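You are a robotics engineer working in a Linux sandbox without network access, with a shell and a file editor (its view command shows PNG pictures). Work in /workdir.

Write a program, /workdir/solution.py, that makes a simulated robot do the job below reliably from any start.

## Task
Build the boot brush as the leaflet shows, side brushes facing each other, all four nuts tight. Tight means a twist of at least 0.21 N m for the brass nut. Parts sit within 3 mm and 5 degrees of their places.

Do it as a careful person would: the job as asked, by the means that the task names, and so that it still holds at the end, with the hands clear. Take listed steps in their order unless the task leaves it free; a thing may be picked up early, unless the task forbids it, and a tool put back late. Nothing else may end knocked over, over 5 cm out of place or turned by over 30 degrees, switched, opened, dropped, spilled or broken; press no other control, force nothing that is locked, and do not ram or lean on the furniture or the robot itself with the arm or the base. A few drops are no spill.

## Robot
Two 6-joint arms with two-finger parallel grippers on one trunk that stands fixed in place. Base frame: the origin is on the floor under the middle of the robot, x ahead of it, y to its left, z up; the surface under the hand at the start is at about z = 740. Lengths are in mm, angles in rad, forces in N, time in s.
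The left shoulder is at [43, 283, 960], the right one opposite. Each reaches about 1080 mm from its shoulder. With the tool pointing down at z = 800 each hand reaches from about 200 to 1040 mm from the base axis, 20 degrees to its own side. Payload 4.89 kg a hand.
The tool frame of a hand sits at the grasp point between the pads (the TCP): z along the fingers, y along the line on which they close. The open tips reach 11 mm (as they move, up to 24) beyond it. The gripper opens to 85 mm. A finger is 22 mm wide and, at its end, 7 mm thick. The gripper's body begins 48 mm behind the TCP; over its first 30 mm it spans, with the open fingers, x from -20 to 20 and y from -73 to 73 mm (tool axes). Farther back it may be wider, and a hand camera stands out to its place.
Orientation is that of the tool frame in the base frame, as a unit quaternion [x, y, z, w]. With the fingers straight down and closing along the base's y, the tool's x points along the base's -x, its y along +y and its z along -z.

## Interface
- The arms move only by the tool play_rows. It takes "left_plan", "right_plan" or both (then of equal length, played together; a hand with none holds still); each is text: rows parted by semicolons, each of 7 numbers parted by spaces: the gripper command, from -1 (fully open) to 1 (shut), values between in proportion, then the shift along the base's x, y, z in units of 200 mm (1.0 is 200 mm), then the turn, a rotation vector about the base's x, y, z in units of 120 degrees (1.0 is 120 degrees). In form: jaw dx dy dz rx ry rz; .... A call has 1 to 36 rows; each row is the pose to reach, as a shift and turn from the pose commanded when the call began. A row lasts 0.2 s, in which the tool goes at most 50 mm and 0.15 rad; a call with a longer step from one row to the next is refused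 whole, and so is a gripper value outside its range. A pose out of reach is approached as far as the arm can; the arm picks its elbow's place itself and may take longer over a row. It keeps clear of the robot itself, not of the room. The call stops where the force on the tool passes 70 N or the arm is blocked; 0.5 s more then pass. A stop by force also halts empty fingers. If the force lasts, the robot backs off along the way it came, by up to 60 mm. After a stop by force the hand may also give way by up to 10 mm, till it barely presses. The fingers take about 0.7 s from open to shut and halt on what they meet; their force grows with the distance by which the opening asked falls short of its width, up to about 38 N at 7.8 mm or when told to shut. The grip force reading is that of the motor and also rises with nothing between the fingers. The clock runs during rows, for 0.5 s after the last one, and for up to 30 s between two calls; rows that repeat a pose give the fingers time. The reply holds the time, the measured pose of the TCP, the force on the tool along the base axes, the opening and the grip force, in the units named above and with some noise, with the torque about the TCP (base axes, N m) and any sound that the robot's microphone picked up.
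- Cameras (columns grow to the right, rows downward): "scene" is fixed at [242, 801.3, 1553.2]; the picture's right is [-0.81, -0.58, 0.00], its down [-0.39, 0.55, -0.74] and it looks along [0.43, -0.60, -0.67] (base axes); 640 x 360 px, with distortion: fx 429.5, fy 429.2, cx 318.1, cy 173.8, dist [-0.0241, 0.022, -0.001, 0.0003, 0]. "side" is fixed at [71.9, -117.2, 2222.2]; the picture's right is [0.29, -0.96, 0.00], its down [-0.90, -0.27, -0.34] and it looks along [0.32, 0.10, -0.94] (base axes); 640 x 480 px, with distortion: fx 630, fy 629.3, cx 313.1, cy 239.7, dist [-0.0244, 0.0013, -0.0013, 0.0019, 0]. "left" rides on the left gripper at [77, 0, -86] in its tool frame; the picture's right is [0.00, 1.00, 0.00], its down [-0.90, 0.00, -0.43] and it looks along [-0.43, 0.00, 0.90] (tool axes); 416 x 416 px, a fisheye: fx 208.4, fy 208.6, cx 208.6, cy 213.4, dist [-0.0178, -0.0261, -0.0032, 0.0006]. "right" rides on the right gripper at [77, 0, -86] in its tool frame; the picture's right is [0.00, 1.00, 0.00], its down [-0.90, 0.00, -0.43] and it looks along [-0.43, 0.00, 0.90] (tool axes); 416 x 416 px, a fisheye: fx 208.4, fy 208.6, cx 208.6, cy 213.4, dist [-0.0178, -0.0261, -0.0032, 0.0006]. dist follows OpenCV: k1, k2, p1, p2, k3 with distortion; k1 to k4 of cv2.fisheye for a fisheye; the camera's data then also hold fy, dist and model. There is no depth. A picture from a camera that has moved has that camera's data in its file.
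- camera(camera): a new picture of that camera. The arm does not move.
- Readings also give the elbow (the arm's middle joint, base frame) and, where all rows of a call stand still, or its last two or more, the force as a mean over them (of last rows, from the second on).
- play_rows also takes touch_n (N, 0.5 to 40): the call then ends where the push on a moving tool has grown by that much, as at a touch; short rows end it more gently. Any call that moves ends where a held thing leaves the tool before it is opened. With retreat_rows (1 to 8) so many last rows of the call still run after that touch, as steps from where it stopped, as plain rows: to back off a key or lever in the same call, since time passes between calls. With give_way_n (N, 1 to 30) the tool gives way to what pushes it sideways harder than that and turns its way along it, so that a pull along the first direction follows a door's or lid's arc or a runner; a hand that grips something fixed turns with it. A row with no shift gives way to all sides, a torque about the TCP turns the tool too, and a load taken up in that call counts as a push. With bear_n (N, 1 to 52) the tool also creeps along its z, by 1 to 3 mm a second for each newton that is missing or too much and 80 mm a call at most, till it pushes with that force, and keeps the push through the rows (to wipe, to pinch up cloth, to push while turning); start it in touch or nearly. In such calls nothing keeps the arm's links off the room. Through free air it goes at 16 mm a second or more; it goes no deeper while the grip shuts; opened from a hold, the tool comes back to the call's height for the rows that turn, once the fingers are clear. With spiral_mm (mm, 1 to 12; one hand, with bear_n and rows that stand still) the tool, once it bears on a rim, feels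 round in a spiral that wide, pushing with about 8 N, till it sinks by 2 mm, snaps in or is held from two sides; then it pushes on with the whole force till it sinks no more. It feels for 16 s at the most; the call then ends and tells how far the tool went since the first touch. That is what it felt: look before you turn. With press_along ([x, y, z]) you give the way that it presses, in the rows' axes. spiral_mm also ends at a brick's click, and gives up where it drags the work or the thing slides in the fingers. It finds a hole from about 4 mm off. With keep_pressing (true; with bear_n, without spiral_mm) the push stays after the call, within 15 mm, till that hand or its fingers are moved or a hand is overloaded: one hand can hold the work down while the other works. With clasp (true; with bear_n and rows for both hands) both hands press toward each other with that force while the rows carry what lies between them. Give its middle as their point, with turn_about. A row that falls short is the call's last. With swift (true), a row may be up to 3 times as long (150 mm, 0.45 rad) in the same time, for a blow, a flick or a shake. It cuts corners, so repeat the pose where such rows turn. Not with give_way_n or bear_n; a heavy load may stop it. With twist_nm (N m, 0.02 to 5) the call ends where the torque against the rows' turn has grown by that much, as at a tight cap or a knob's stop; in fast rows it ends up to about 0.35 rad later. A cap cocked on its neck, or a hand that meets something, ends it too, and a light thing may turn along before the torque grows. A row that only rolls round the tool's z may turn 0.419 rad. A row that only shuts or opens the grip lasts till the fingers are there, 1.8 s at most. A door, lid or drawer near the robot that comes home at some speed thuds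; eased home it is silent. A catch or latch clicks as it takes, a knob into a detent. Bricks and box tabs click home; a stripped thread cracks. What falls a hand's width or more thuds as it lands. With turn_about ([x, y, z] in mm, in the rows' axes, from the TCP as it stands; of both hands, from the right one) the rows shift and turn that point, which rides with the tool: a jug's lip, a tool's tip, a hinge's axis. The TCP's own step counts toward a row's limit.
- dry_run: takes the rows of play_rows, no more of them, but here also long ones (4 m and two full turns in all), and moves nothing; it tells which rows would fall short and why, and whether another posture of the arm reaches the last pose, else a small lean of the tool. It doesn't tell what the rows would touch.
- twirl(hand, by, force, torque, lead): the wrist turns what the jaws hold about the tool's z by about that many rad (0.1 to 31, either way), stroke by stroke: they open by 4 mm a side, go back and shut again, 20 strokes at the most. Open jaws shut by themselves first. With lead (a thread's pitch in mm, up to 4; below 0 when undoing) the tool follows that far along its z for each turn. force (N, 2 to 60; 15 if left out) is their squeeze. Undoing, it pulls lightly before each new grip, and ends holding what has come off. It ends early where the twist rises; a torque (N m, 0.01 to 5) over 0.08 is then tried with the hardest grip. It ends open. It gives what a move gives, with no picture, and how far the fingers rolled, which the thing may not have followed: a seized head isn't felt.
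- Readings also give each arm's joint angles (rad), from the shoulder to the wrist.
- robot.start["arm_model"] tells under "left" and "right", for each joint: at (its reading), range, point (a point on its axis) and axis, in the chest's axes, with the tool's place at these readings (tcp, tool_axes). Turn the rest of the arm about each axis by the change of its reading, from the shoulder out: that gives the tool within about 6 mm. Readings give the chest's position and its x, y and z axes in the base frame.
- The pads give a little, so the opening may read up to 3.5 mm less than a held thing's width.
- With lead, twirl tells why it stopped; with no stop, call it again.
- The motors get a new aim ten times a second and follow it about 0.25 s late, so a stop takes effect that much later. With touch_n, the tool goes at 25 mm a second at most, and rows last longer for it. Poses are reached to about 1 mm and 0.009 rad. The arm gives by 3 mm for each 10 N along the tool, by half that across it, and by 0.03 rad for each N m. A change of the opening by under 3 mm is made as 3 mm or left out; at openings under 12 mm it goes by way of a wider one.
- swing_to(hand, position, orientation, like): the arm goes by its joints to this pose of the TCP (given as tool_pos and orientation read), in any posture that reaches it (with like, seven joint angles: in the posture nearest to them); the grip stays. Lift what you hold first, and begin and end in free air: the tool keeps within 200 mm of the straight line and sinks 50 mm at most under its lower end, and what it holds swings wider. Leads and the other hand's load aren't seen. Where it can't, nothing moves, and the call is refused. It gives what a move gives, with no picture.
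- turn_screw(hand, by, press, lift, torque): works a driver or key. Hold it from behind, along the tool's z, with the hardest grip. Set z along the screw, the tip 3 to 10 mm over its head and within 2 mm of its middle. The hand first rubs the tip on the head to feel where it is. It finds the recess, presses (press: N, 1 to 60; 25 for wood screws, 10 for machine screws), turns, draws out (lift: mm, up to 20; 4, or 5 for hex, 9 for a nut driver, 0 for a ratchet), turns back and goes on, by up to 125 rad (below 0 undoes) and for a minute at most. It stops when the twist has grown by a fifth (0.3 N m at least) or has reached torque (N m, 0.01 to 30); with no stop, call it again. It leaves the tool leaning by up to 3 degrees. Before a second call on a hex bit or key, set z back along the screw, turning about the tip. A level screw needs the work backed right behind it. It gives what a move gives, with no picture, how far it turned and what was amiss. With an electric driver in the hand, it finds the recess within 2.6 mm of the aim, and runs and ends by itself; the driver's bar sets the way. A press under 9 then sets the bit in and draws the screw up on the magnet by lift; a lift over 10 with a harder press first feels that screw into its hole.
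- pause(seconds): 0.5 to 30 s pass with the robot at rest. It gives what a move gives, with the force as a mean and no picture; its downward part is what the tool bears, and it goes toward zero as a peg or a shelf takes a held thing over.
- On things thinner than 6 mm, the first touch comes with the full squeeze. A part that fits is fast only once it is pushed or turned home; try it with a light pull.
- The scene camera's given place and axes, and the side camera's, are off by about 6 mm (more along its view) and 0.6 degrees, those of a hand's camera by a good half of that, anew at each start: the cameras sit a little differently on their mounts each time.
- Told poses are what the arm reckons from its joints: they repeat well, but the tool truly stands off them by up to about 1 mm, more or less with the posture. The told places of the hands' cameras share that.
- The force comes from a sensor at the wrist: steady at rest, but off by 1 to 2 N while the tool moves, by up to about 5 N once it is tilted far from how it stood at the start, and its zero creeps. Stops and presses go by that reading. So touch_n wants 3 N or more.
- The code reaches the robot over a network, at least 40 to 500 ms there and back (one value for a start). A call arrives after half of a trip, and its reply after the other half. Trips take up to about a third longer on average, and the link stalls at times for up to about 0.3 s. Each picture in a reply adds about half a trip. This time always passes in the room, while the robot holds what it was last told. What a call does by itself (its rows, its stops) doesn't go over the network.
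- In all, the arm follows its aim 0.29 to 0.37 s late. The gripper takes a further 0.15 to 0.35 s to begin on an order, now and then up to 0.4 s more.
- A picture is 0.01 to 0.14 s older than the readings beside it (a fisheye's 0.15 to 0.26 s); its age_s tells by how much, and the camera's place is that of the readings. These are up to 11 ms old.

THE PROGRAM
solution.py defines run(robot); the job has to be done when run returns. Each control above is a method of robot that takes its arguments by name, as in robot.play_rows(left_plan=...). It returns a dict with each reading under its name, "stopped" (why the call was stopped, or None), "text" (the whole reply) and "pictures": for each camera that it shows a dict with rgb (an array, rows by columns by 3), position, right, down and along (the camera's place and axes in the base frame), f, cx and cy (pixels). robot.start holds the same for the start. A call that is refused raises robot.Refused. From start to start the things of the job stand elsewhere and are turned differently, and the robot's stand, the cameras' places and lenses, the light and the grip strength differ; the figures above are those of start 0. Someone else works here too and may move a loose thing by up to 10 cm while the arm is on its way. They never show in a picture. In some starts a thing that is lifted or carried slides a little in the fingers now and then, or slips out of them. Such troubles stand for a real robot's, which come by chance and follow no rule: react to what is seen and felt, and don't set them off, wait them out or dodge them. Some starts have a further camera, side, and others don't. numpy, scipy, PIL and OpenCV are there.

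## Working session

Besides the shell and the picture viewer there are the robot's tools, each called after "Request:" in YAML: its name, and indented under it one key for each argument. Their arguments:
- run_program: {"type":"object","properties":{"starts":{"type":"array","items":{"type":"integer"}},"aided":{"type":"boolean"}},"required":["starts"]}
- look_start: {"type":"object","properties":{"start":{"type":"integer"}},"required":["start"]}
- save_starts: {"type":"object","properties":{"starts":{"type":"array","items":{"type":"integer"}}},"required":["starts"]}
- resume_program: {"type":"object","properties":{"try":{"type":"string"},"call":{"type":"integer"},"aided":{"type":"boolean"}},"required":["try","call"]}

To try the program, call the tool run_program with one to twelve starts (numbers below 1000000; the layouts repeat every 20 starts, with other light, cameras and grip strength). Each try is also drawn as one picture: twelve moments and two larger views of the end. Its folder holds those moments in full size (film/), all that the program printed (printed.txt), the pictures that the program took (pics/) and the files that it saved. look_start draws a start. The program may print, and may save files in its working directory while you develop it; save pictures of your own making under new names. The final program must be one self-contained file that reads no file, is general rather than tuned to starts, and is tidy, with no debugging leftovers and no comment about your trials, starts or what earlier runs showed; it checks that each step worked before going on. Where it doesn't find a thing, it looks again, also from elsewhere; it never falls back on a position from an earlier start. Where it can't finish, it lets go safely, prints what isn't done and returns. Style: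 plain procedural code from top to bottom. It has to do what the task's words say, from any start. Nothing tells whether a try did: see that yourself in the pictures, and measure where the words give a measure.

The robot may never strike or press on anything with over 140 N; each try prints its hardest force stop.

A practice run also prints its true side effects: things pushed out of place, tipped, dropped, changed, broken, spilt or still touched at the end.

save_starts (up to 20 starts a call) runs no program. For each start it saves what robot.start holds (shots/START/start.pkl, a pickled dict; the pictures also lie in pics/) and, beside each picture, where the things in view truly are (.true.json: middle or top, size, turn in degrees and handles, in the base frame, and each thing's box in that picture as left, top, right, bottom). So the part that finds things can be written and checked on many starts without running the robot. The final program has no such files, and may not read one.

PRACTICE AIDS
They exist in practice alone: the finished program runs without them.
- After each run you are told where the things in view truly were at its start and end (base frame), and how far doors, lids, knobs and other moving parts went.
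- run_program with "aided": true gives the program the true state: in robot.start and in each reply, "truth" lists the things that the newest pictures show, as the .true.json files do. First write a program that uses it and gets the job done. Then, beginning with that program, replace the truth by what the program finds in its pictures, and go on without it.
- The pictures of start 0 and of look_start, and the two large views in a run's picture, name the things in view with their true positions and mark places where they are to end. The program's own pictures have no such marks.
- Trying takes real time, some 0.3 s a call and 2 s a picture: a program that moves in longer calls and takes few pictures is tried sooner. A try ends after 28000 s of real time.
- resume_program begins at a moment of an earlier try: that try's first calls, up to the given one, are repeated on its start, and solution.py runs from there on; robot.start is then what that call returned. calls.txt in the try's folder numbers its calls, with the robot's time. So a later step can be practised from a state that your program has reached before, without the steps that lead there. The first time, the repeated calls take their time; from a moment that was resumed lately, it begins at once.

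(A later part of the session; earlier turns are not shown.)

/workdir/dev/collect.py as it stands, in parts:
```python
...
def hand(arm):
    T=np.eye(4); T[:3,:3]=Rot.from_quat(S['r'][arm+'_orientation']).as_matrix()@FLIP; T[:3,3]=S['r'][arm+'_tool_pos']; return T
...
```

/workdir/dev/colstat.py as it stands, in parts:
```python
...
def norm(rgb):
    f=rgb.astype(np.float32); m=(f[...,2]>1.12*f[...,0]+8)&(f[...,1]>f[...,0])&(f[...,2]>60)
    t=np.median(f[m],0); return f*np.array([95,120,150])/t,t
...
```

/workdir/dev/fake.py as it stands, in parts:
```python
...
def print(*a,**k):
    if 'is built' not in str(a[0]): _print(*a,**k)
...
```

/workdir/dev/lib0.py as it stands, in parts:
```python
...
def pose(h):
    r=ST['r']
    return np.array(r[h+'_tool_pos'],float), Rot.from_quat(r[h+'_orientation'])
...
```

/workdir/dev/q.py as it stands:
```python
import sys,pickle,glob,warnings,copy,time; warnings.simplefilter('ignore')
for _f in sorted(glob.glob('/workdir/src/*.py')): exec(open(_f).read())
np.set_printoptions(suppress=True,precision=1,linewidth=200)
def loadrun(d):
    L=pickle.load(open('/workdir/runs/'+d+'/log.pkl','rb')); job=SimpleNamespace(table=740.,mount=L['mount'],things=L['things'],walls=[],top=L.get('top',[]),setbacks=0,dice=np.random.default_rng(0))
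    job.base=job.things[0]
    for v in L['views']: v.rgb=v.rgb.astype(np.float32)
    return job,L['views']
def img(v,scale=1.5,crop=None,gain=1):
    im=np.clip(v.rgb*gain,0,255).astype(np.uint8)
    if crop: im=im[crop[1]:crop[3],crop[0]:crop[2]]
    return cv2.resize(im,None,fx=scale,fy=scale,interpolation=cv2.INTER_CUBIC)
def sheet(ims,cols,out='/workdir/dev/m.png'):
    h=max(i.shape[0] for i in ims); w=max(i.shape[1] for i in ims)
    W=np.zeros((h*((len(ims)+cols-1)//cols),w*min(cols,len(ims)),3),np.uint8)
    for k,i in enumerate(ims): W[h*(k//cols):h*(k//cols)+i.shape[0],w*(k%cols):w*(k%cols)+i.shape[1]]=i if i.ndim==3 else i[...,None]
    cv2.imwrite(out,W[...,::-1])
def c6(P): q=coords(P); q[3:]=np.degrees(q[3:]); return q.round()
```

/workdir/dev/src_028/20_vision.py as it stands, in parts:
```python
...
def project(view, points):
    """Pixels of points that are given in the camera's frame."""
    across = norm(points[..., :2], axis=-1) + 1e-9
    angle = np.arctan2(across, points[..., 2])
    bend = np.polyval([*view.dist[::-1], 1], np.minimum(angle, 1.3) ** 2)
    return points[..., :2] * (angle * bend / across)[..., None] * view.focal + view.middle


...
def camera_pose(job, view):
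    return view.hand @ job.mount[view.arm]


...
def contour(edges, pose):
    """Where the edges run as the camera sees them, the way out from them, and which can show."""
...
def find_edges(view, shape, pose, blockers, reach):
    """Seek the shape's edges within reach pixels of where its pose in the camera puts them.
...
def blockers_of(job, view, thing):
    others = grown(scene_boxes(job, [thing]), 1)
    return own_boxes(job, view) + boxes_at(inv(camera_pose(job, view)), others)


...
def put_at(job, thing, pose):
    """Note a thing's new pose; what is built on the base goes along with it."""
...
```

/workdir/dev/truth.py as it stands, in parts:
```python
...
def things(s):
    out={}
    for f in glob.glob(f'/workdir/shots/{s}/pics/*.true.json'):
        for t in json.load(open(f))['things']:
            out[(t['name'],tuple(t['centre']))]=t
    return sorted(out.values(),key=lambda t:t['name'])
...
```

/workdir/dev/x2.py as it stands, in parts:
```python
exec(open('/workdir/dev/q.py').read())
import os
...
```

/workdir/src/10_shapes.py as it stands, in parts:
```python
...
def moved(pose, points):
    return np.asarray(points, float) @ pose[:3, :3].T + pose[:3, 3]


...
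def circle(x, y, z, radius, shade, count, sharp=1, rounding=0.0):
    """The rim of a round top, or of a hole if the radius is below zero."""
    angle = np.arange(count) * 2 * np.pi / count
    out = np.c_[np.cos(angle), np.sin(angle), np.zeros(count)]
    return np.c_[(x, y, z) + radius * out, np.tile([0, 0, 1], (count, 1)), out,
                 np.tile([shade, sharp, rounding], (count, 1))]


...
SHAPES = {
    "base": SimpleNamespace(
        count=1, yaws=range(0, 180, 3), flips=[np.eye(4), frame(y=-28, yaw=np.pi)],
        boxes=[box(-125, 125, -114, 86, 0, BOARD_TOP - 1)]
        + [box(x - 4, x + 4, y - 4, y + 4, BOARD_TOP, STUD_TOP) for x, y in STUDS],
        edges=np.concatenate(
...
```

Request:
run_program:
  starts: [73,74,78,79,80,81,82,83,84,85,93,94]
  aided: true

```text
start 73: the program ran to its end; ended at 2023 s after 699 calls; force stops 0; side effects: none; picture: runs/031_start73/film.png
truly, at the start (base frame, mm): boot brush base middle [671.0, -66.0, 817.0], turned -92.0 degrees; sole brush middle [733.0, 197.0, 760.0], turned -79.0 degrees; sole brush middle [552.0, 252.0, 760.0], turned -133.0 degrees; sole brush middle [497.0, 58.0, 760.0], turned 45.0 degrees; heel bar middle [605.0, 146.0, 757.0], turned 12.0 degrees; wooden cheek middle [626.0, -372.0, 792.0], turned 154.0 degrees; side brush middle [771.0, -271.0, 769.0], turned 38.0 degrees; top rail middle [790.0, -375.0, 744.0], turned -73.0 degrees; wooden cheek middle [895.0, 209.0, 792.0], turned -109.0 degrees; side brush middle [560.0, -248.0, 769.0], turned 61.0 degrees; top rail middle [859.0, 346.0, 744.0], turned -87.0 degrees; brass nut middle [831.0, -46.0, 747.0], turned 115.0 degrees; brass nut middle [510.0, -99.0, 747.0], turned 180.0 degrees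; brass nut middle [781.0, -545.0, 747.0], turned -28.0 degrees; brass nut middle [849.0, -192.0, 747.0], turned -94.0 degrees
truly, at the end (base frame, mm): boot brush base middle [671.0, -66.0, 817.0], turned -92.0 degrees; sole brush middle [736.0, -69.0, 784.0], turned -91.0 degrees; sole brush middle [632.0, -65.0, 784.0], turned 88.0 degrees; sole brush middle [684.0, -66.0, 784.0], turned 88.0 degrees; heel bar middle [588.0, -63.0, 781.0], turned -92.0 degrees; wooden cheek middle [682.0, -166.0, 816.0], turned -92.0 degrees; side brush middle [687.0, 12.0, 838.0], turned 89.0 degrees; top rail middle [682.0, -166.0, 873.0], turned -91.0 degrees; wooden cheek middle [688.0, 33.0, 816.0], turned 89.0 degrees; side brush middle [682.0, -145.0, 838.0], turned -92.0 degrees; top rail middle [688.0, 33.0, 873.0], turned -92.0 degrees; brass nut middle [743.0, 32.0, 884.0], turned 93.0 degrees; brass nut middle [627.0, -165.0, 884.0], turned 159.0 degrees; brass nut middle [737.0, -168.0, 884.0], turned -48.0 degrees; brass nut middle [633.0, 35.0, 884.0], turned -20.0 degrees

start 74: the program ran to its end; ended at 2298 s after 934 calls; force stops 0; side effects: none; picture: runs/031_start74/film.png
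truly, at the start (base frame, mm): boot brush base middle [656.0, 63.0, 817.0], turned -100.0 degrees; sole brush middle [541.0, 281.0, 760.0], turned -125.0 degrees; sole brush middle [540.0, 520.0, 760.0], turned 28.0 degrees; sole brush middle [715.0, 311.0, 760.0], turned -43.0 degrees; heel bar middle [841.0, 133.0, 757.0], turned 119.0 degrees; wooden cheek middle [726.0, -273.0, 792.0], turned 73.0 degrees; side brush middle [835.0, 0.0, 769.0], turned 101.0 degrees; top rail middle [732.0, -122.0, 744.0], turned -91.0 degrees; wooden cheek middle [700.0, 434.0, 792.0], turned 92.0 degrees; side brush middle [724.0, -361.0, 769.0], turned 174.0 degrees; top rail middle [710.0, 485.0, 744.0], turned -90.0 degrees; brass nut middle [491.0, 24.0, 747.0], turned 27.0 degrees; brass nut middle [583.0, -291.0, 747.0], turned -151.0 degrees; brass nut middle [737.0, -201.0, 747.0], turned 83.0 degrees; brass nut middle [549.0, -125.0, 747.0], turned -161.0 degrees
truly, at the end (base frame, mm): boot brush base middle [657.0, 63.0, 817.0], turned -100.0 degrees; sole brush middle [722.0, 51.0, 784.0], turned 80.0 degrees; sole brush middle [670.0, 60.0, 784.0], turned -100.0 degrees; sole brush middle [620.0, 69.0, 784.0], turned -100.0 degrees; heel bar middle [575.0, 77.0, 781.0], turned 80.0 degrees; wooden cheek middle [653.0, -39.0, 816.0], turned -100.0 degrees; side brush middle [685.0, 137.0, 838.0], turned 80.0 degrees; top rail middle [653.0, -38.0, 873.0], turned -100.0 degrees; wooden cheek middle [689.0, 158.0, 816.0], turned 80.0 degrees; side brush middle [657.0, -18.0, 838.0], turned -100.0 degrees; top rail middle [689.0, 158.0, 873.0], turned -100.0 degrees; brass nut middle [634.0, 168.0, 884.0], turned 1.0 degrees; brass nut middle [706.0, -48.0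, 884.0], turned -168.0 degrees; brass nut middle [598.0, -28.0, 884.0], turned 43.0 degrees; brass nut middle [743.0, 148.0, 884.0], turned 93.0 degrees

start 78: the program ran to its end; ended at 1993 s after 785 calls; force stops 0; side effects: none; picture: runs/031_start78/film.png
truly, at the start (base frame, mm): boot brush base middle [550.0, 0.0, 817.0], turned 87.0 degrees; sole brush middle [351.0, 245.0, 760.0], turned 86.0 degrees; sole brush middle [547.0, 251.0, 760.0], turned -56.0 degrees; sole brush middle [656.0, 219.0, 760.0], turned 93.0 degrees; heel bar middle [719.0, 391.0, 757.0], turned 1.0 degrees; wooden cheek middle [718.0, -269.0, 792.0], turned -137.0 degrees; side brush middle [580.0, -250.0, 769.0], turned 50.0 degrees; top rail middle [595.0, -439.0, 744.0], turned 131.0 degrees; wooden cheek middle [566.0, 349.0, 792.0], turned 93.0 degrees; side brush middle [414.0, -230.0, 769.0], turned -38.0 degrees; top rail middle [593.0, 537.0, 744.0], turned -57.0 degrees; brass nut middle [388.0, -350.0, 747.0], turned -55.0 degrees; brass nut middle [464.0, -341.0, 747.0], turned -55.0 degrees; brass nut middle [378.0, -71.0, 747.0], turned -48.0 degrees; brass nut middle [372.0, 58.0, 747.0], turned 12.0 degrees; boot brush leaflet middle [793.0, 75.0, 873.0], turned -91.0 degrees
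truly, at the end (base frame, mm): boot brush base middle [550.0, 0.0, 817.0], turned 87.0 degrees; sole brush middle [536.0, 0.0, 784.0], turned -93.0 degrees; sole brush middle [485.0, 4.0, 784.0], turned 88.0 degrees; sole brush middle [589.0, -2.0, 784.0], turned -93.0 degrees; heel bar middle [633.0, -4.0, 781.0], turned -93.0 degrees; wooden cheek middle [532.0, -99.0, 816.0], turned -92.0 degrees; side brush middle [541.0, 79.0, 838.0], turned 88.0 degrees; top rail middle [531.0, -99.0, 873.0], turned 88.0 degrees; wooden cheek middle [541.0, 101.0, 816.0], turned 88.0 degrees; side brush middle [533.0, -78.0, 838.0], turned -92.0 degrees; top rail middle [542.0, 101.0, 873.0], turned -92.0 degrees; brass nut middle [596.0, 98.0, 884.0], turned -79.0 degrees; brass nut middle [587.0, -102.0, 884.0], turned -77.0 degrees; brass nut middle [477.0, -97.0, 884.0], turned -72.0 degrees; brass nut middle [486.0, 103.0, 884.0], turned -15.0 degrees

start 79: the program ran to its end; ended at 2604 s after 806 calls; force stops 0; side effects: none; picture: runs/031_start79/film.png
truly, at the start (base frame, mm): boot brush base middle [642.0, 47.0, 817.0], turned -179.0 degrees; sole brush middle [484.0, 338.0, 760.0], turned 143.0 degrees; sole brush middle [616.0, 235.0, 760.0], turned -69.0 degrees; sole brush middle [717.0, 297.0, 760.0], turned -55.0 degrees; heel bar middle [803.0, 285.0, 757.0], turned 79.0 degrees; wooden cheek middle [688.0, -294.0, 792.0], turned -104.0 degrees; side brush middle [458.0, -11.0, 769.0], turned -112.0 degrees; top rail middle [566.0, -141.0, 744.0], turned -105.0 degrees; wooden cheek middle [509.0, 459.0, 792.0], turned 89.0 degrees; side brush middle [554.0, -260.0, 769.0], turned 144.0 degrees; top rail middle [633.0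, 595.0, 744.0], turned 130.0 degrees; brass nut middle [689.0, -191.0, 747.0], turned 165.0 degrees; brass nut middle [655.0, -363.0, 747.0], turned 48.0 degrees; brass nut middle [439.0, -136.0, 747.0], turned -21.0 degrees; brass nut middle [446.0, 90.0, 747.0], turned 20.0 degrees; boot brush leaflet middle [949.0, 74.0, 873.0], turned -87.0 degrees
truly, at the end (base frame, mm): boot brush base middle [642.0, 47.0, 817.0], turned -179.0 degrees; sole brush middle [643.0, 34.0, 784.0], turned -179.0 degrees; sole brush middle [644.0, -19.0, 784.0], turned 1.0 degrees; sole brush middle [642.0, 85.0, 784.0], turned 1.0 degrees; heel bar middle [641.0, 130.0, 781.0], turned 1.0 degrees; wooden cheek middle [543.0, 31.0, 816.0], turned -179.0 degrees; side brush middle [721.0, 33.0, 838.0], turned 1.0 degrees; top rail middle [743.0, 35.0, 873.0], turned -179.0 degrees; wooden cheek middle [742.0, 34.0, 816.0], turned 1.0 degrees; side brush middle [565.0, 32.0, 838.0], turned -179.0 degrees; top rail middle [543.0, 31.0, 873.0], turned 1.0 degrees; brass nut middle [741.0, 90.0, 884.0], turned 145.0 degrees; brass nut middle [744.0, -20.0, 884.0], turned 33.0 degrees; brass nut middle [544.0, -24.0, 884.0], turned -37.0 degrees; brass nut middle [541.0, 86.0, 884.0], turned -2.0 degrees

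start 80: the program ran to its end; ended at 2172 s after 913 calls; force stops 0; side effects: none; picture: runs/031_start80/film.png
truly, at the start (base frame, mm): boot brush base middle [633.0, 89.0, 817.0], turned -90.0 degrees; sole brush middle [448.0, 237.0, 760.0], turned 97.0 degrees; sole brush middle [612.0, 318.0, 760.0], turned -88.0 degrees; sole brush middle [705.0, 301.0, 760.0], turned 5.0 degrees; heel bar middle [668.0, 477.0, 757.0], turned 135.0 degrees; wooden cheek middle [662.0, -230.0, 792.0], turned 98.0 degrees; side brush middle [479.0, -174.0, 769.0], turned 114.0 degrees; top rail middle [730.0, -399.0, 744.0], turned -35.0 degrees; wooden cheek middle [506.0, 377.0, 792.0], turned -55.0 degrees; side brush middle [722.0, -149.0, 769.0], turned 103.0 degrees; top rail middle [901.0, 450.0, 744.0], turned 177.0 degrees; brass nut middle [476.0, -306.0, 747.0], turned 42.0 degrees; brass nut middle [594.0, -163.0, 747.0], turned -101.0 degrees; brass nut middle [478.0, -3.0, 747.0], turned -80.0 degrees; brass nut middle [497.0, -56.0, 747.0], turned -21.0 degrees; boot brush leaflet middle [890.0, 90.0, 873.0], turned -89.0 degrees
truly, at the end (base frame, mm): boot brush base middle [633.0, 90.0, 817.0], turned -90.0 degrees; sole brush middle [699.0, 89.0, 784.0], turned -90.0 degrees; sole brush middle [596.0, 89.0, 784.0], turned 90.0 degrees; sole brush middle [647.0, 90.0, 784.0], turned -90.0 degrees; heel bar middle [551.0, 90.0, 781.0], turned 90.0 degrees; wooden cheek middle [647.0, 189.0, 816.0], turned 90.0 degrees; side brush middle [647.0, 168.0, 838.0], turned 90.0 degrees; top rail middle [647.0, -10.0, 873.0], turned -90.0 degrees; wooden cheek middle [647.0, -10.0, 816.0], turned -90.0 degrees; side brush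 middle [647.0, 12.0, 838.0], turned -90.0 degrees; top rail middle [647.0, 190.0, 873.0], turned 90.0 degrees; brass nut middle [592.0, -10.0, 884.0], turned 21.0 degrees; brass nut middle [702.0, -11.0, 884.0], turned -121.0 degrees; brass nut middle [592.0, 190.0, 884.0], turned -102.0 degrees; brass nut middle [702.0, 189.0, 884.0], turned 63.0 degrees

start 81: the program ran to its end; ended at 1978 s after 853 calls; force stops 0; side effects: none; picture: runs/031_start81/film.png
truly, at the start (base frame, mm): boot brush base middle [575.0, -68.0, 817.0], turned -88.0 degrees; sole brush middle [469.0, 107.0, 760.0], turned 179.0 degrees; sole brush middle [590.0, 160.0, 760.0], turned -77.0 degrees; sole brush middle [491.0, 262.0, 760.0], turned -64.0 degrees; heel bar middle [647.0, 393.0, 757.0], turned -167.0 degrees; wooden cheek middle [498.0, -456.0, 792.0], turned 111.0 degrees; side brush middle [635.0, -402.0, 769.0], turned 7.0 degrees; top rail middle [772.0, -514.0, 744.0], turned 52.0 degrees; wooden cheek middle [793.0, 147.0, 792.0], turned -9.0 degrees; side brush middle [737.0, -145.0, 769.0], turned 31.0 degrees; top rail middle [663.0, 283.0, 744.0], turned -62.0 degrees; brass nut middle [566.0, -259.0, 747.0], turned 3.0 degrees; brass nut middle [751.0, -341.0, 747.0], turned 137.0 degrees; brass nut middle [483.0, -315.0, 747.0], turned -63.0 degrees; brass nut middle [751.0, -284.0, 747.0], turned -13.0 degrees
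truly, at the end (base frame, mm): boot brush base middle [575.0, -69.0, 817.0], turned -88.0 degrees; sole brush middle [589.0, -68.0, 784.0], turned 92.0 degrees; sole brush middle [641.0, -67.0, 784.0], turned -88.0 degrees; sole brush middle [537.0, -70.0, 784.0], turned -88.0 degrees; heel bar middle [492.0, -71.0, 781.0], turned 92.0 degrees; wooden cheek middle [585.0, 32.0, 816.0], turned 92.0 degrees; side brush middle [586.0, 11.0, 838.0], turned 92.0 degrees; top rail middle [594.0, -168.0, 873.0], turned 92.0 degrees; wooden cheek middle [592.0, -167.0, 816.0], turned -88.0 degrees; side brush middle [591.0, -146.0, 838.0], turned -88.0 degrees; top rail middle [585.0, 32.0, 873.0], turned -88.0 degrees; brass nut middle [640.0, 34.0, 884.0], turned -112.0 degrees; brass nut middle [538.0, -170.0, 884.0], turned 114.0 degrees; brass nut middle [530.0, 30.0, 884.0], turned -79.0 degrees; brass nut middle [648.0, -166.0, 884.0], turned -117.0 degrees

start 82: the program ran to its end; ended at 2695 s after 1283 calls; force stops 0; side effects: boot nut is still touched; picture: runs/031_start82/film.png
truly, at the start (base frame, mm): boot brush base middle [475.0, 80.0, 817.0], turned -90.0 degrees; sole brush middle [299.0, 30.0, 760.0], turned 66.0 degrees; sole brush middle [435.0, 324.0, 760.0], turned -75.0 degrees; sole brush middle [531.0, 278.0, 760.0], turned 101.0 degrees; heel bar middle [346.0, 301.0, 757.0], turned 84.0 degrees; wooden cheek middle [474.0, -111.0, 792.0], turned -62.0 degrees; side brush middle [352.0, -222.0, 769.0], turned -84.0 degrees; top rail middle [404.0, -315.0, 744.0], turned 106.0 degrees; wooden cheek middle [561.0, 437.0, 792.0], turned 95.0 degrees; side brush middle [674.0, -255.0, 769.0], turned -35.0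 degrees; top rail middle [635.0, 562.0, 744.0], turned 77.0 degrees; brass nut middle [311.0, -67.0, 747.0], turned -22.0 degrees; brass nut middle [627.0, -138.0, 747.0], turned -95.0 degrees; brass nut middle [487.0, -230.0, 747.0], turned -22.0 degrees; brass nut middle [284.0, -133.0, 747.0], turned 19.0 degrees; boot brush leaflet middle [806.0, 52.0, 873.0], turned -87.0 degrees
truly, at the end (base frame, mm): boot brush base middle [475.0, 80.0, 817.0], turned -90.0 degrees; sole brush middle [489.0, 80.0, 784.0], turned 90.0 degrees; sole brush middle [438.0, 80.0, 784.0], turned 90.0 degrees; sole brush middle [542.0, 81.0, 784.0], turned -90.0 degrees; heel bar middle [393.0, 81.0, 781.0], turned 90.0 degrees; wooden cheek middle [489.0, -19.0, 816.0], turned -90.0 degrees; side brush middle [489.0, 3.0, 838.0], turned -90.0 degrees; top rail middle [490.0, -19.0, 873.0], turned 90.0 degrees; wooden cheek middle [489.0, 180.0, 816.0], turned 90.0 degrees; side brush middle [489.0, 158.0, 838.0], turned 90.0 degrees; top rail middle [490.0, 180.0, 873.0], turned 90.0 degrees; brass nut middle [100.0, 24.0, 155.0], turned 82.0 degrees; brass nut middle [434.0, -20.0, 884.0], turned -126.0 degrees; brass nut middle [544.0, -20.0, 884.0], turned -39.0 degrees; brass nut middle [544.0, 180.0, 884.0], turned 90.0 degrees

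start 83: the program ran to its end; ended at 2275 s after 858 calls; force stops 0; side effects: none; picture: runs/031_start83/film.png
truly, at the start (base frame, mm): boot brush base middle [579.0, 67.0, 817.0], turned 78.0 degrees; sole brush middle [393.0, 234.0, 760.0], turned 82.0 degrees; sole brush middle [418.0, 402.0, 760.0], turned 51.0 degrees; sole brush middle [617.0, 323.0, 760.0], turned 55.0 degrees; heel bar middle [733.0, 448.0, 757.0], turned 13.0 degrees; wooden cheek middle [744.0, -222.0, 792.0], turned -82.0 degrees; side brush middle [539.0, -148.0, 769.0], turned -45.0 degrees; top rail middle [511.0, -390.0, 744.0], turned -126.0 degrees; wooden cheek middle [537.0, 629.0, 792.0], turned -63.0 degrees; side brush middle [652.0, -132.0, 769.0], turned -14.0 degrees; top rail middle [540.0, 458.0, 744.0], turned -41.0 degrees; brass nut middle [412.0, -23.0, 747.0], turned 89.0 degrees; brass nut middle [375.0, -126.0, 747.0], turned 5.0 degrees; brass nut middle [389.0, -195.0, 747.0], turned 48.0 degrees; brass nut middle [515.0, -233.0, 747.0], turned -129.0 degrees; boot brush leaflet middle [844.0, 129.0, 873.0], turned -86.0 degrees
truly, at the end (base frame, mm): boot brush base middle [579.0, 68.0, 817.0], turned 78.0 degrees; sole brush middle [565.0, 71.0, 784.0], turned -102.0 degrees; sole brush middle [514.0, 81.0, 784.0], turned -102.0 degrees; sole brush middle [616.0, 59.0, 784.0], turned -102.0 degrees; heel bar middle [661.0, 51.0, 781.0], turned -102.0 degrees; wooden cheek middle [585.0, 168.0, 816.0], turned 78.0 degrees; side brush middle [549.0, -7.0, 838.0], turned -102.0 degrees; top rail middle [545.0, -27.0, 873.0], turned -102.0 degrees; wooden cheek middle [545.0, -28.0, 816.0], turned -102.0 degrees; side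 brush middle [581.0, 147.0, 838.0], turned 78.0 degrees; top rail middle [587.0, 168.0, 873.0], turned -102.0 degrees; brass nut middle [491.0, -16.0, 884.0], turned 57.0 degrees; brass nut middle [532.0, 180.0, 884.0], turned 58.0 degrees; brass nut middle [640.0, 157.0, 884.0], turned 103.0 degrees; brass nut middle [598.0, -39.0, 884.0], turned -167.0 degrees

start 84: the program ran to its end; ended at 2190 s after 784 calls; force stops 0; side effects: none; picture: runs/031_start84/film.png
truly, at the start (base frame, mm): boot brush base middle [485.0, -58.0, 817.0], turned -90.0 degrees; sole brush middle [307.0, 169.0, 760.0], turned -51.0 degrees; sole brush middle [602.0, 248.0, 760.0], turned -176.0 degrees; sole brush middle [437.0, 357.0, 760.0], turned 114.0 degrees; heel bar middle [578.0, 143.0, 757.0], turned 73.0 degrees; wooden cheek middle [608.0, -395.0, 792.0], turned -73.0 degrees; side brush middle [414.0, -259.0, 769.0], turned 116.0 degrees; top rail middle [565.0, -509.0, 744.0], turned -99.0 degrees; wooden cheek middle [414.0, 175.0, 792.0], turned -4.0 degrees; side brush middle [521.0, -275.0, 769.0], turned 100.0 degrees; top rail middle [543.0, 525.0, 744.0], turned -164.0 degrees; brass nut middle [632.0, -24.0, 747.0], turned -136.0 degrees; brass nut middle [444.0, -379.0, 747.0], turned 122.0 degrees; brass nut middle [663.0, -238.0, 747.0], turned 131.0 degrees; brass nut middle [623.0, -84.0, 747.0], turned 49.0 degrees; boot brush leaflet middle [820.0, -7.0, 873.0], turned -91.0 degrees
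truly, at the end (base frame, mm): boot brush base middle [484.0, -58.0, 817.0], turned -90.0 degrees; sole brush middle [498.0, -59.0, 784.0], turned -90.0 degrees; sole brush middle [550.0, -58.0, 784.0], turned 90.0 degrees; sole brush middle [446.0, -59.0, 784.0], turned 90.0 degrees; heel bar middle [401.0, -59.0, 781.0], turned 90.0 degrees; wooden cheek middle [498.0, -159.0, 816.0], turned -90.0 degrees; side brush middle [499.0, 20.0, 838.0], turned 90.0 degrees; top rail middle [499.0, -158.0, 873.0], turned -90.0 degrees; wooden cheek middle [499.0, 41.0, 816.0], turned 90.0 degrees; side brush middle [498.0, -137.0, 838.0], turned -90.0 degrees; top rail middle [498.0, 41.0, 873.0], turned 90.0 degrees; brass nut middle [443.0, 42.0, 884.0], turned -155.0 degrees; brass nut middle [443.0, -158.0, 884.0], turned 102.0 degrees; brass nut middle [553.0, -158.0, 884.0], turned 110.0 degrees; brass nut middle [553.0, 42.0, 884.0], turned 29.0 degrees

start 85: the program ran to its end; ended at 2339 s after 929 calls; force stops 0; side effects: none; picture: runs/031_start85/film.png
truly, at the start (base frame, mm): boot brush base middle [575.0, 80.0, 817.0], turned -90.0 degrees; sole brush middle [556.0, 335.0, 760.0], turned -90.0 degrees; sole brush middle [407.0, 171.0, 760.0], turned -53.0 degrees; sole brush middle [429.0, 300.0, 760.0], turned -107.0 degrees; heel bar middle [560.0, 452.0, 757.0], turned 168.0 degrees; wooden cheek middle [564.0, -190.0, 792.0], turned -173.0 degrees; side brush middle [734.0, 169.0, 769.0], turned 15.0 degrees; top rail middle [452.0, -178.0, 744.0], turned -148.0 degrees; wooden cheek middle [626.0, 562.0, 792.0], turned 59.0 degrees; side brush middle [467.0, -331.0, 769.0], turned -39.0 degrees; top rail middle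 [670.0, 332.0, 744.0], turned -48.0 degrees; brass nut middle [425.0, -69.0, 747.0], turned 152.0 degrees; brass nut middle [607.0, -373.0, 747.0], turned -5.0 degrees; brass nut middle [685.0, -195.0, 747.0], turned -102.0 degrees; brass nut middle [667.0, -328.0, 747.0], turned 65.0 degrees
truly, at the end (base frame, mm): boot brush base middle [574.0, 80.0, 817.0], turned -90.0 degrees; sole brush middle [640.0, 79.0, 784.0], turned 89.0 degrees; sole brush middle [588.0, 79.0, 784.0], turned -91.0 degrees; sole brush middle [536.0, 80.0, 784.0], turned 90.0 degrees; heel bar middle [492.0, 80.0, 781.0], turned 90.0 degrees; wooden cheek middle [587.0, -20.0, 816.0], turned -90.0 degrees; side brush middle [589.0, 158.0, 838.0], turned 89.0 degrees; top rail middle [590.0, 180.0, 873.0], turned -90.0 degrees; wooden cheek middle [589.0, 180.0, 816.0], turned 89.0 degrees; side brush middle [587.0, 1.0, 838.0], turned -90.0 degrees; top rail middle [587.0, -21.0, 873.0], turned -90.0 degrees; brass nut middle [644.0, 179.0, 884.0], turned 129.0 degrees; brass nut middle [534.0, 180.0, 884.0], turned -33.0 degrees; brass nut middle [642.0, -21.0, 884.0], turned -125.0 degrees; brass nut middle [532.0, -20.0, 884.0], turned 52.0 degrees

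start 93: the program ran to its end; ended at 1775 s after 715 calls; force stops 0; side effects: none; picture: runs/031_start93/film.png
truly, at the start (base frame, mm): boot brush base middle [671.0, -66.0, 817.0], turned -92.0 degrees; sole brush middle [733.0, 197.0, 760.0], turned -79.0 degrees; sole brush middle [552.0, 252.0, 760.0], turned -133.0 degrees; sole brush middle [497.0, 58.0, 760.0], turned 45.0 degrees; heel bar middle [605.0, 146.0, 757.0], turned 12.0 degrees; wooden cheek middle [626.0, -372.0, 792.0], turned 154.0 degrees; side brush middle [771.0, -271.0, 769.0], turned 38.0 degrees; top rail middle [790.0, -375.0, 744.0], turned -73.0 degrees; wooden cheek middle [895.0, 209.0, 792.0], turned -109.0 degrees; side brush middle [560.0, -248.0, 769.0], turned 61.0 degrees; top rail middle [859.0, 346.0, 744.0], turned -87.0 degrees; brass nut middle [831.0, -46.0, 747.0], turned 115.0 degrees; brass nut middle [510.0, -99.0, 747.0], turned 180.0 degrees; brass nut middle [781.0, -545.0, 747.0], turned -28.0 degrees; brass nut middle [849.0, -192.0, 747.0], turned -94.0 degrees
truly, at the end (base frame, mm): boot brush base middle [671.0, -66.0, 817.0], turned -92.0 degrees; sole brush middle [736.0, -69.0, 784.0], turned -91.0 degrees; sole brush middle [633.0, -65.0, 784.0], turned 89.0 degrees; sole brush middle [684.0, -66.0, 784.0], turned 88.0 degrees; heel bar middle [588.0, -63.0, 781.0], turned -92.0 degrees; wooden cheek middle [681.0, -166.0, 816.0], turned -91.0 degrees; side brush middle [687.0, 12.0, 838.0], turned 88.0 degrees; top rail middle [682.0, -166.0, 873.0], turned -92.0 degrees; wooden cheek middle [687.0, 34.0, 816.0], turned 88.0 degrees; side brush middle [681.0, -145.0, 838.0], turned -91.0 degrees; top rail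 middle [688.0, 34.0, 873.0], turned -92.0 degrees; brass nut middle [743.0, 32.0, 884.0], turned 88.0 degrees; brass nut middle [626.0, -165.0, 884.0], turned 152.0 degrees; brass nut middle [736.0, -168.0, 884.0], turned -55.0 degrees; brass nut middle [633.0, 35.0, 884.0], turned -31.0 degrees

start 94: the program ran to its end; ended at 2157 s after 834 calls; force stops 0; side effects: none; picture: runs/031_start94/film.png
truly, at the start (base frame, mm): boot brush base middle [656.0, 63.0, 817.0], turned -100.0 degrees; sole brush middle [541.0, 281.0, 760.0], turned -125.0 degrees; sole brush middle [540.0, 520.0, 760.0], turned 28.0 degrees; sole brush middle [715.0, 311.0, 760.0], turned -43.0 degrees; heel bar middle [841.0, 133.0, 757.0], turned 119.0 degrees; wooden cheek middle [726.0, -273.0, 792.0], turned 73.0 degrees; side brush middle [835.0, 0.0, 769.0], turned 101.0 degrees; top rail middle [732.0, -122.0, 744.0], turned -91.0 degrees; wooden cheek middle [700.0, 434.0, 792.0], turned 92.0 degrees; side brush middle [724.0, -361.0, 769.0], turned 174.0 degrees; top rail middle [710.0, 485.0, 744.0], turned -90.0 degrees; brass nut middle [491.0, 24.0, 747.0], turned 27.0 degrees; brass nut middle [583.0, -291.0, 747.0], turned -151.0 degrees; brass nut middle [737.0, -201.0, 747.0], turned 83.0 degrees; brass nut middle [549.0, -125.0, 747.0], turned -161.0 degrees
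truly, at the end (base frame, mm): boot brush base middle [656.0, 63.0, 817.0], turned -100.0 degrees; sole brush middle [721.0, 51.0, 784.0], turned 80.0 degrees; sole brush middle [669.0, 61.0, 784.0], turned -100.0 degrees; sole brush middle [619.0, 69.0, 784.0], turned -100.0 degrees; heel bar middle [574.0, 78.0, 781.0], turned 79.0 degrees; wooden cheek middle [651.0, -38.0, 816.0], turned -101.0 degrees; side brush middle [683.0, 138.0, 838.0], turned 80.0 degrees; top rail middle [652.0, -38.0, 873.0], turned -100.0 degrees; wooden cheek middle [687.0, 159.0, 816.0], turned 80.0 degrees; side brush middle [655.0, -17.0, 838.0], turned -101.0 degrees; top rail middle [687.0, 158.0, 873.0], turned -101.0 degrees; brass nut middle [634.0, 169.0, 884.0], turned -7.0 degrees; brass nut middle [597.0, -28.0, 884.0], turned 174.0 degrees; brass nut middle [706.0, -48.0, 884.0], turned 45.0 degrees; brass nut middle [742.0, 149.0, 884.0], turned 165.0 degrees
```

```bash
cd /workdir; for s in 73 74 78 79 80 81 82 83 84 85 93 94; do echo "== $s"; grep -h "Looking\|LIE\|SET DOWN\|Not done\|Traceback\|tilt [1-9][0-9]* merit\|propped.*grip" runs/031_start$s/printed.txt | cut -c1-200; done; grep -n "STOP\|PICK.*nut\|PLACE.*nut\|Looking" runs/031_start82/printed.txt | cut -c1-280
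```

```text
== 73
== 74
[ 835] SET DOWN top rail upright [ 755. -350.]
[ 858] LIE top rail upright
Looking again: the nut slipped out of the right hand.
[1277] LIE nut upright
Looking again: the nut slipped out of the left hand.
[1382] LIE nut upside down
[1382] PICK right nut upside down [ 507. -159.] grip [ -0. -13. -12.] w 30.0 tilt 53 merit -3.0
[1426] SET DOWN nut face down [ 624. -178.]
[1450] LIE nut on the other end
[1450] PICK left nut on the other end [ 623. -175.] grip [15.  0. 26.] w 30.0 tilt 37 merit -1.0
[1499] SET DOWN nut upright [ 555. -150.]
[1533] LIE nut upright
== 78
Looking again: the sole brush has slid in the fingers.
[ 165] SET DOWN sole brush upright [352. 246.]
[ 241] LIE sole brush upright
== 79
[ 857] SET DOWN side brush upright [530. 259.]
[ 885] LIE side brush upright
Looking again: the side brush slipped out of the left hand.
[1016] LIE side brush upright
== 80
Looking again: the heel bar slipped out of the left hand.
[ 434] LIE heel bar upright
Looking again: the side brush slipped out of the right hand.
[ 858] LIE side brush face down
[ 900] SET DOWN side brush face down [ 731. -135.]
[ 923] LIE side brush face down
[ 923] PICK right side brush face down [ 730. -136.] grip [-0. -1. 34.] w 72.0 tilt 45 merit 0.3
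[ 970] SET DOWN side brush upright [ 705. -166.]
[ 990] LIE side brush upright
== 81
Looking again: the sole brush is not where it was.
[ 335] LIE sole brush upright
Looking again: the fingers did not close on the nut.
[1022] LIE nut upright
== 82
Looking again: the sole brush is not where it was.
[ 368] LIE sole brush upright
Looking again: the heel bar hangs lower in the fingers than it did.
[ 523] SET DOWN heel bar upright [348. 303.]
Looking again: the heel bar slipped out of the left hand.
[ 676] LIE heel bar upright
Looking again: the heel bar slipped out of the left hand.
[ 782] LIE heel bar upright
Looking again: the nut slipped out of the right hand.
Looking again: no nut is to be seen.
Looking again: no nut is to be seen.
Looking again: no nut is to be seen.
Not done: 1 x nut not fitted
== 83
Looking again: the sole brush slipped out of the right hand.
[ 256] LIE sole brush face up
[ 256] PICK left sole brush face up [389. 236.] grip [28. 19. 20.] w 40.0 tilt 45 merit -0.7
[ 297] SET DOWN sole brush on the other end [370. 217.]
[ 324] LIE sole brush on one end
[ 324] PICK left sole brush on one end [375. 211.] grip [-25.   0.  46.] w 34.6 tilt 45 merit -0.7
[ 371] SET DOWN sole brush upright [380. 200.]
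[ 398] LIE sole brush upright
== 84
Looking again: the cheek faces the other way.
Looking again: the cheek faces the other way.
== 85
Looking again: the cheek slipped out of the right hand.
[ 646] LIE cheek face up
[ 646] PICK right cheek face up [ 588. -138.] grip [-50.  27.  78.] w 40.0 tilt 37 merit -5.6
[ 707] SET DOWN cheek upright [ 580. -150.]
[ 732] LIE cheek upright
Looking again: the fingers did not close on the nut.
[1215] LIE nut upright
Looking again: the nut slipped out of the right hand.
[2085] LIE nut upright
== 93
== 94
Looking again: the base is not where it was.
[ 578] SET DOWN cheek upright [ 726. -273.]
Looking again: the side brush is not where it was.
[ 876] LIE side brush upright
[1064] SET DOWN top rail upright [ 755. -350.]
[1089] LIE top rail upright
44:Looking again: the sole brush is not where it was.
87:Looking again: the heel bar hangs lower in the fingers than it did.
99:[ 598]   STOP call 327 [-0.2, -0.1, 1.5] [-0.3, 0.0, -0.3] stopped in row 4 (left hand): the held thing left the tool; the commanded pose is now the measured one [349.5, 304.1, 797.9] [370.1, -500.4, 1055.0]
100:Looking again: the heel bar slipped out of the left hand.
115:[ 702]   STOP call 382 [-0.6, 0.1, 0.6] [-0.3, 0.2, -0.1] stopped in row 4 (left hand): the held thing left the tool; the commanded pose is now the measured one [350.5, 301.2, 797.7] [370.3, -499.8, 1055.3]
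116:Looking again: the heel bar slipped out of the left hand.
246:[1336] PICK right nut upright [ 487. -230.] grip [ 0.  0. 26.] w 30 tilt 0 merit 0.0
252:[1365] PLACE right nut [100.  55. 137.  90.]
267:[1624] PICK right nut upright [312. -67.] grip [ 0.  0. 26.] w 30 tilt 0 merit 0.0
273:[1646] PLACE right nut [-100.  -55.  137.   90.]
274:[1646]   STOP call 853 [-1.0, -0.6, -1.2] [0.6, 0.2, 0.0] stopped in row 6 (right hand): the held thing left the tool; the commanded pose is now the measured one [369.7, 499.7, 1054.8] [310.1, -67.0, 886.0]
275:Looking again: the nut slipped out of the right hand.
284:[1776] PICK left nut upright [ 285. -133.] grip [ 0.  0. 26.] w 30 tilt 0 merit 0.0
290:[1812] PLACE left nut [-100.   55.  137.  180.]
304:[2034] PICK right nut upright [ 627. -138.] grip [ 0.  0. 26.] w 30 tilt 0 merit 0.0
310:[2062] PLACE right nut [100. -55. 137.  90.]
325:Looking again: no nut is to be seen.
333:Looking again: no nut is to be seen.
341:Looking again: no nut is to be seen.
```

```bash
cd /workdir; grep -n -B8 -A6 "faces the other" runs/031_start84/printed.txt | cut -c1-200; echo ======; grep -n -B10 -A8 "base is not where" runs/031_start94/printed.txt | cut -c1-200; echo =====; grep -n -B4 -A3 "not where it was" runs/031_start8[12]/printed.txt | cut -c1-200
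```

```text
90-[ 517]   probes 1 (-0.2 -0.4 0.2 n7)>-5.9
91-[ 537]   lower press_home left 2.7 calls 2
92-[ 548]   lower press_home left 2.6 calls 2
93-[ 550] PICK left cheek upright [414. 175.] grip [ 0. -8. 99.] w 15 tilt 0 merit 0.0
94-[ 567]   fit cheek v [63, 64, 65] d [ 0.14 -0.43  0.01 -0.07] m 0.45
95-[ 567]   fit cheek v [65] d [ 1.75 -0.05  0.01 -0.1 ] m 0.61
96-[ 567]   fit cheek v [63, 64, 65] d [ 0.   -0.    0.01  0.  ] m 0.45
97-[ 567]   fit cheek v [63, 64, 65] d [-0.89 -0.02  0.01 -0.03] m 0.54
98:Looking again: the cheek faces the other way.
99-[ 567] STOCK
100-[ 619] base True [498.24 -58.39 740.15 -89.97]
101-[ 619] found [] missing []
102-[ 619] PICK right cheek upright [414. 175.] grip [ 0. -8. 99.] w 15 tilt 0 merit 0.0
103-[ 635]   fit cheek v [78, 79, 80] d [ 0.22  0.2  -0.01  0.  ] m 0.65
104-[ 635]   fit cheek v [80] d [-0.17  0.01 -0.01  0.01] m 0.66
105-[ 635]   fit cheek v [78, 79, 80] d [-0.   -0.   -0.01  0.  ] m 0.65
106-[ 635]   fit cheek v [78, 79, 80] d [-0.02  0.04 -0.01  0.02] m 0.85
107:Looking again: the cheek faces the other way.
108-[ 635] STOCK
109-[ 688] base True [498.17 -58.42 740.14 -89.97]
110-[ 688] found [] missing []
111-[ 688] PICK right cheek upright [414. 175.] grip [ 0. -8. 99.] w 15 tilt 0 merit 0.0
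112-[ 704]   fit cheek v [93, 94, 95] d [ 0.15 -0.53 -0.   -0.1 ] m 0.89
113-[ 704]   fit cheek v [95] d [ 0.05 -0.02 -0.   -0.  ] m 0.92
======
96-[ 528]   fit cheek v [64, 65, 66] d [-0.    0.   -0.02 -0.  ] m 0.97
97-[ 528]   fit cheek v [64, 65, 66] d [ 0.03  0.02 -0.01  0.02] m 0.73
98-[ 540]   true [-0.  -0.3  0.4] tilt 0
99-[ 540]   held cheek v 67 d 0.06 gap 15.1
100-[ 542] PLACE right cheek [100.   0.  24.  90.]
101-[ 552]   true [-0.2 -0.5  0.1] tilt 0
102-[ 555]   true [-0.3 -0.9 -0.1] tilt 0
103-[ 558]   true [ 0.4 -0.8  0.4] tilt 0
104-[ 558]   fit base v [68, 69, 70] d [ 1.02  0.47 -0.02 -0.  ] m 0.87
105-[ 558]   fit base v [70] d [ 2.72  3.66 -0.    2.04] m 0.54
106:Looking again: the base is not where it was.
107-[ 558] STOCK
108-[ 575]   lower set_down left 4.8 calls 2
109-[ 578] SET DOWN cheek upright [ 726. -273.]
110-[ 627] base True [ 670.37   60.28  740.21 -100.64]
111-[ 627] found [] missing []
112-[ 627] PICK right cheek upright [ 725. -273.] grip [ 0. -8. 99.] w 15 tilt 0 merit 0.0
113-[ 643]   fit cheek v [83, 84, 85] d [-0.02 -0.06 -0.02 -0.09] m 0.72
114-[ 643]   fit cheek v [85] d [-0.04 -0.22 -0.01 -0.02] m 0.67
=====
runs/031_start81/printed.txt-40-[ 252]   lower press_home left 4.0 calls 2
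runs/031_start81/printed.txt-41-[ 253] PICK left sole brush upright [590. 160.] grip [-8.  0. 28.] w 36 tilt 0 merit 0.0
runs/031_start81/printed.txt-42-[ 262]   fit sole brush v [39, 40, 41] d [ 1.52 -0.22 -0.   -0.16] m 0.56
runs/031_start81/printed.txt-43-[ 262]   fit sole brush v [41] d [-2.94 -0.03  0.    0.08] m 0.02
runs/031_start81/printed.txt:44:Looking again: the sole brush is not where it was.
runs/031_start81/printed.txt-45-[ 262] STOCK
runs/031_start81/printed.txt-46-[ 304] base True [589.41 -67.46 740.31 -87.69]
runs/031_start81/printed.txt-47-[ 304] lost sole brush None [589.4  161.24]
--
runs/031_start82/printed.txt-40-[ 282]   lower press_home left 4.1 calls 2
runs/031_start82/printed.txt-41-[ 283] PICK left sole brush upright [532. 278.] grip [-8.  0. 28.] w 36 tilt 0 merit 0.0
runs/031_start82/printed.txt-42-[ 290]   fit sole brush v [40, 41] d [ 0.52  0.45 -0.   -0.25] m 0.50
runs/031_start82/printed.txt-43-[ 290]   fit sole brush v [41] d [ 0.01 -2.06 -0.    0.2 ] m 0.00
runs/031_start82/printed.txt:44:Looking again: the sole brush is not where it was.
runs/031_start82/printed.txt-45-[ 290] STOCK
runs/031_start82/printed.txt-46-[ 335] base True [490.24  79.95 740.36 -90.01]
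runs/031_start82/printed.txt-47-[ 335] lost sole brush None [531.37 278.59]
```

```bash
cd /workdir; export OMP_NUM_THREADS=1; cat > dev/show.py <<'E'
exec(open('/workdir/dev/q.py').read())
def show(run,ids,kind,xy=None,scale=2.4,crop=(80,70,340,320),reach=2.5):
    job,views=loadrun(run); ims=[]
    for i in ids:
        v=views[i]; job.things=v.things; job.base=job.things[0]
        at=xy if xy is not None else v.hand[:2,3]
        t=min([t for t in job.things if t.kind==kind and t.holder is None],key=lambda t:norm(t.pose[:2,3]-at))
        fits=[f for f in v.fits if f[0]==kind and f[2] is False]
        if fits: put_at(job,t,fits[0][1])
        P=inv(camera_pose(job,v))@t.pose
        pts,px,nm,fl=find_edges(v,SHAPES[t.kind],P,blockers_of(job,v,t),reach)
        im=img(v,scale,crop,1.2)
        allp,_,sh=contour(SHAPES[t.kind].edges,P)
        for p in project(v,moved(P,allp[sh])): cv2.circle(im,tuple(((p-crop[:2]+.5)*scale).astype(int)),0,(255,255,0),1)
        for p in px: cv2.circle(im,tuple(((p-crop[:2]+.5)*scale).astype(int)),1,(255,0,0),1)
        tr=[u['centre'] for u in (v.truth or []) if kind in u['name'] and norm(np.array(u['centre'][:2])-t.pose[:2,3])<120]
        print(run,i,c6(v.hand)[:4],c6(t.pose)[:4],len(fl),fl.sum(0),(fl[:,0]&fl[:,1]).sum(),(fl[:,0]&fl[:,2]).sum(),tr[:2])
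        ims.append(im)
    return ims
E
cat > dev/x1.py <<'E'
exec(open('/workdir/dev/show.py').read())
sheet(show('031_start84',(63,64,65),'cheek')+show('031_start81',(40,41),'sole brush')+show('031_start82',(41,),'sole brush'),3)
E
python3 dev/x1.py
```

```text
031_start84 63 [418. 115. 934. -94.] [414. 175. 740.  86.] 172 [172  52 120] 52 120 [[414.0, 175.0, 792.0]]
031_start84 64 [422. 174. 964. -94.] [414. 175. 740.  86.] 252 [247 132 190] 127 190 [[414.0, 175.0, 792.0]]
031_start84 65 [422. 175. 904. -94.] [414. 175. 740.  86.] 252 [247 132 190] 127 190 [[414.0, 175.0, 792.0]]
031_start81 40 [592. 152. 893. -76.] [589. 161. 740. 103.] 188 [170  42 164] 42 146 [[590.0, 160.0, 760.0]]
031_start81 41 [591. 152. 833. -76.] [589. 161. 740. 103.] 120 [99 42 96] 37 75 [[590.0, 160.0, 760.0]]
031_start82 41 [533. 271. 833. -79.] [531. 279. 740. 101.] 121 [ 1 42 97] 0 1 [[581.0, 293.0, 760.0]]
```

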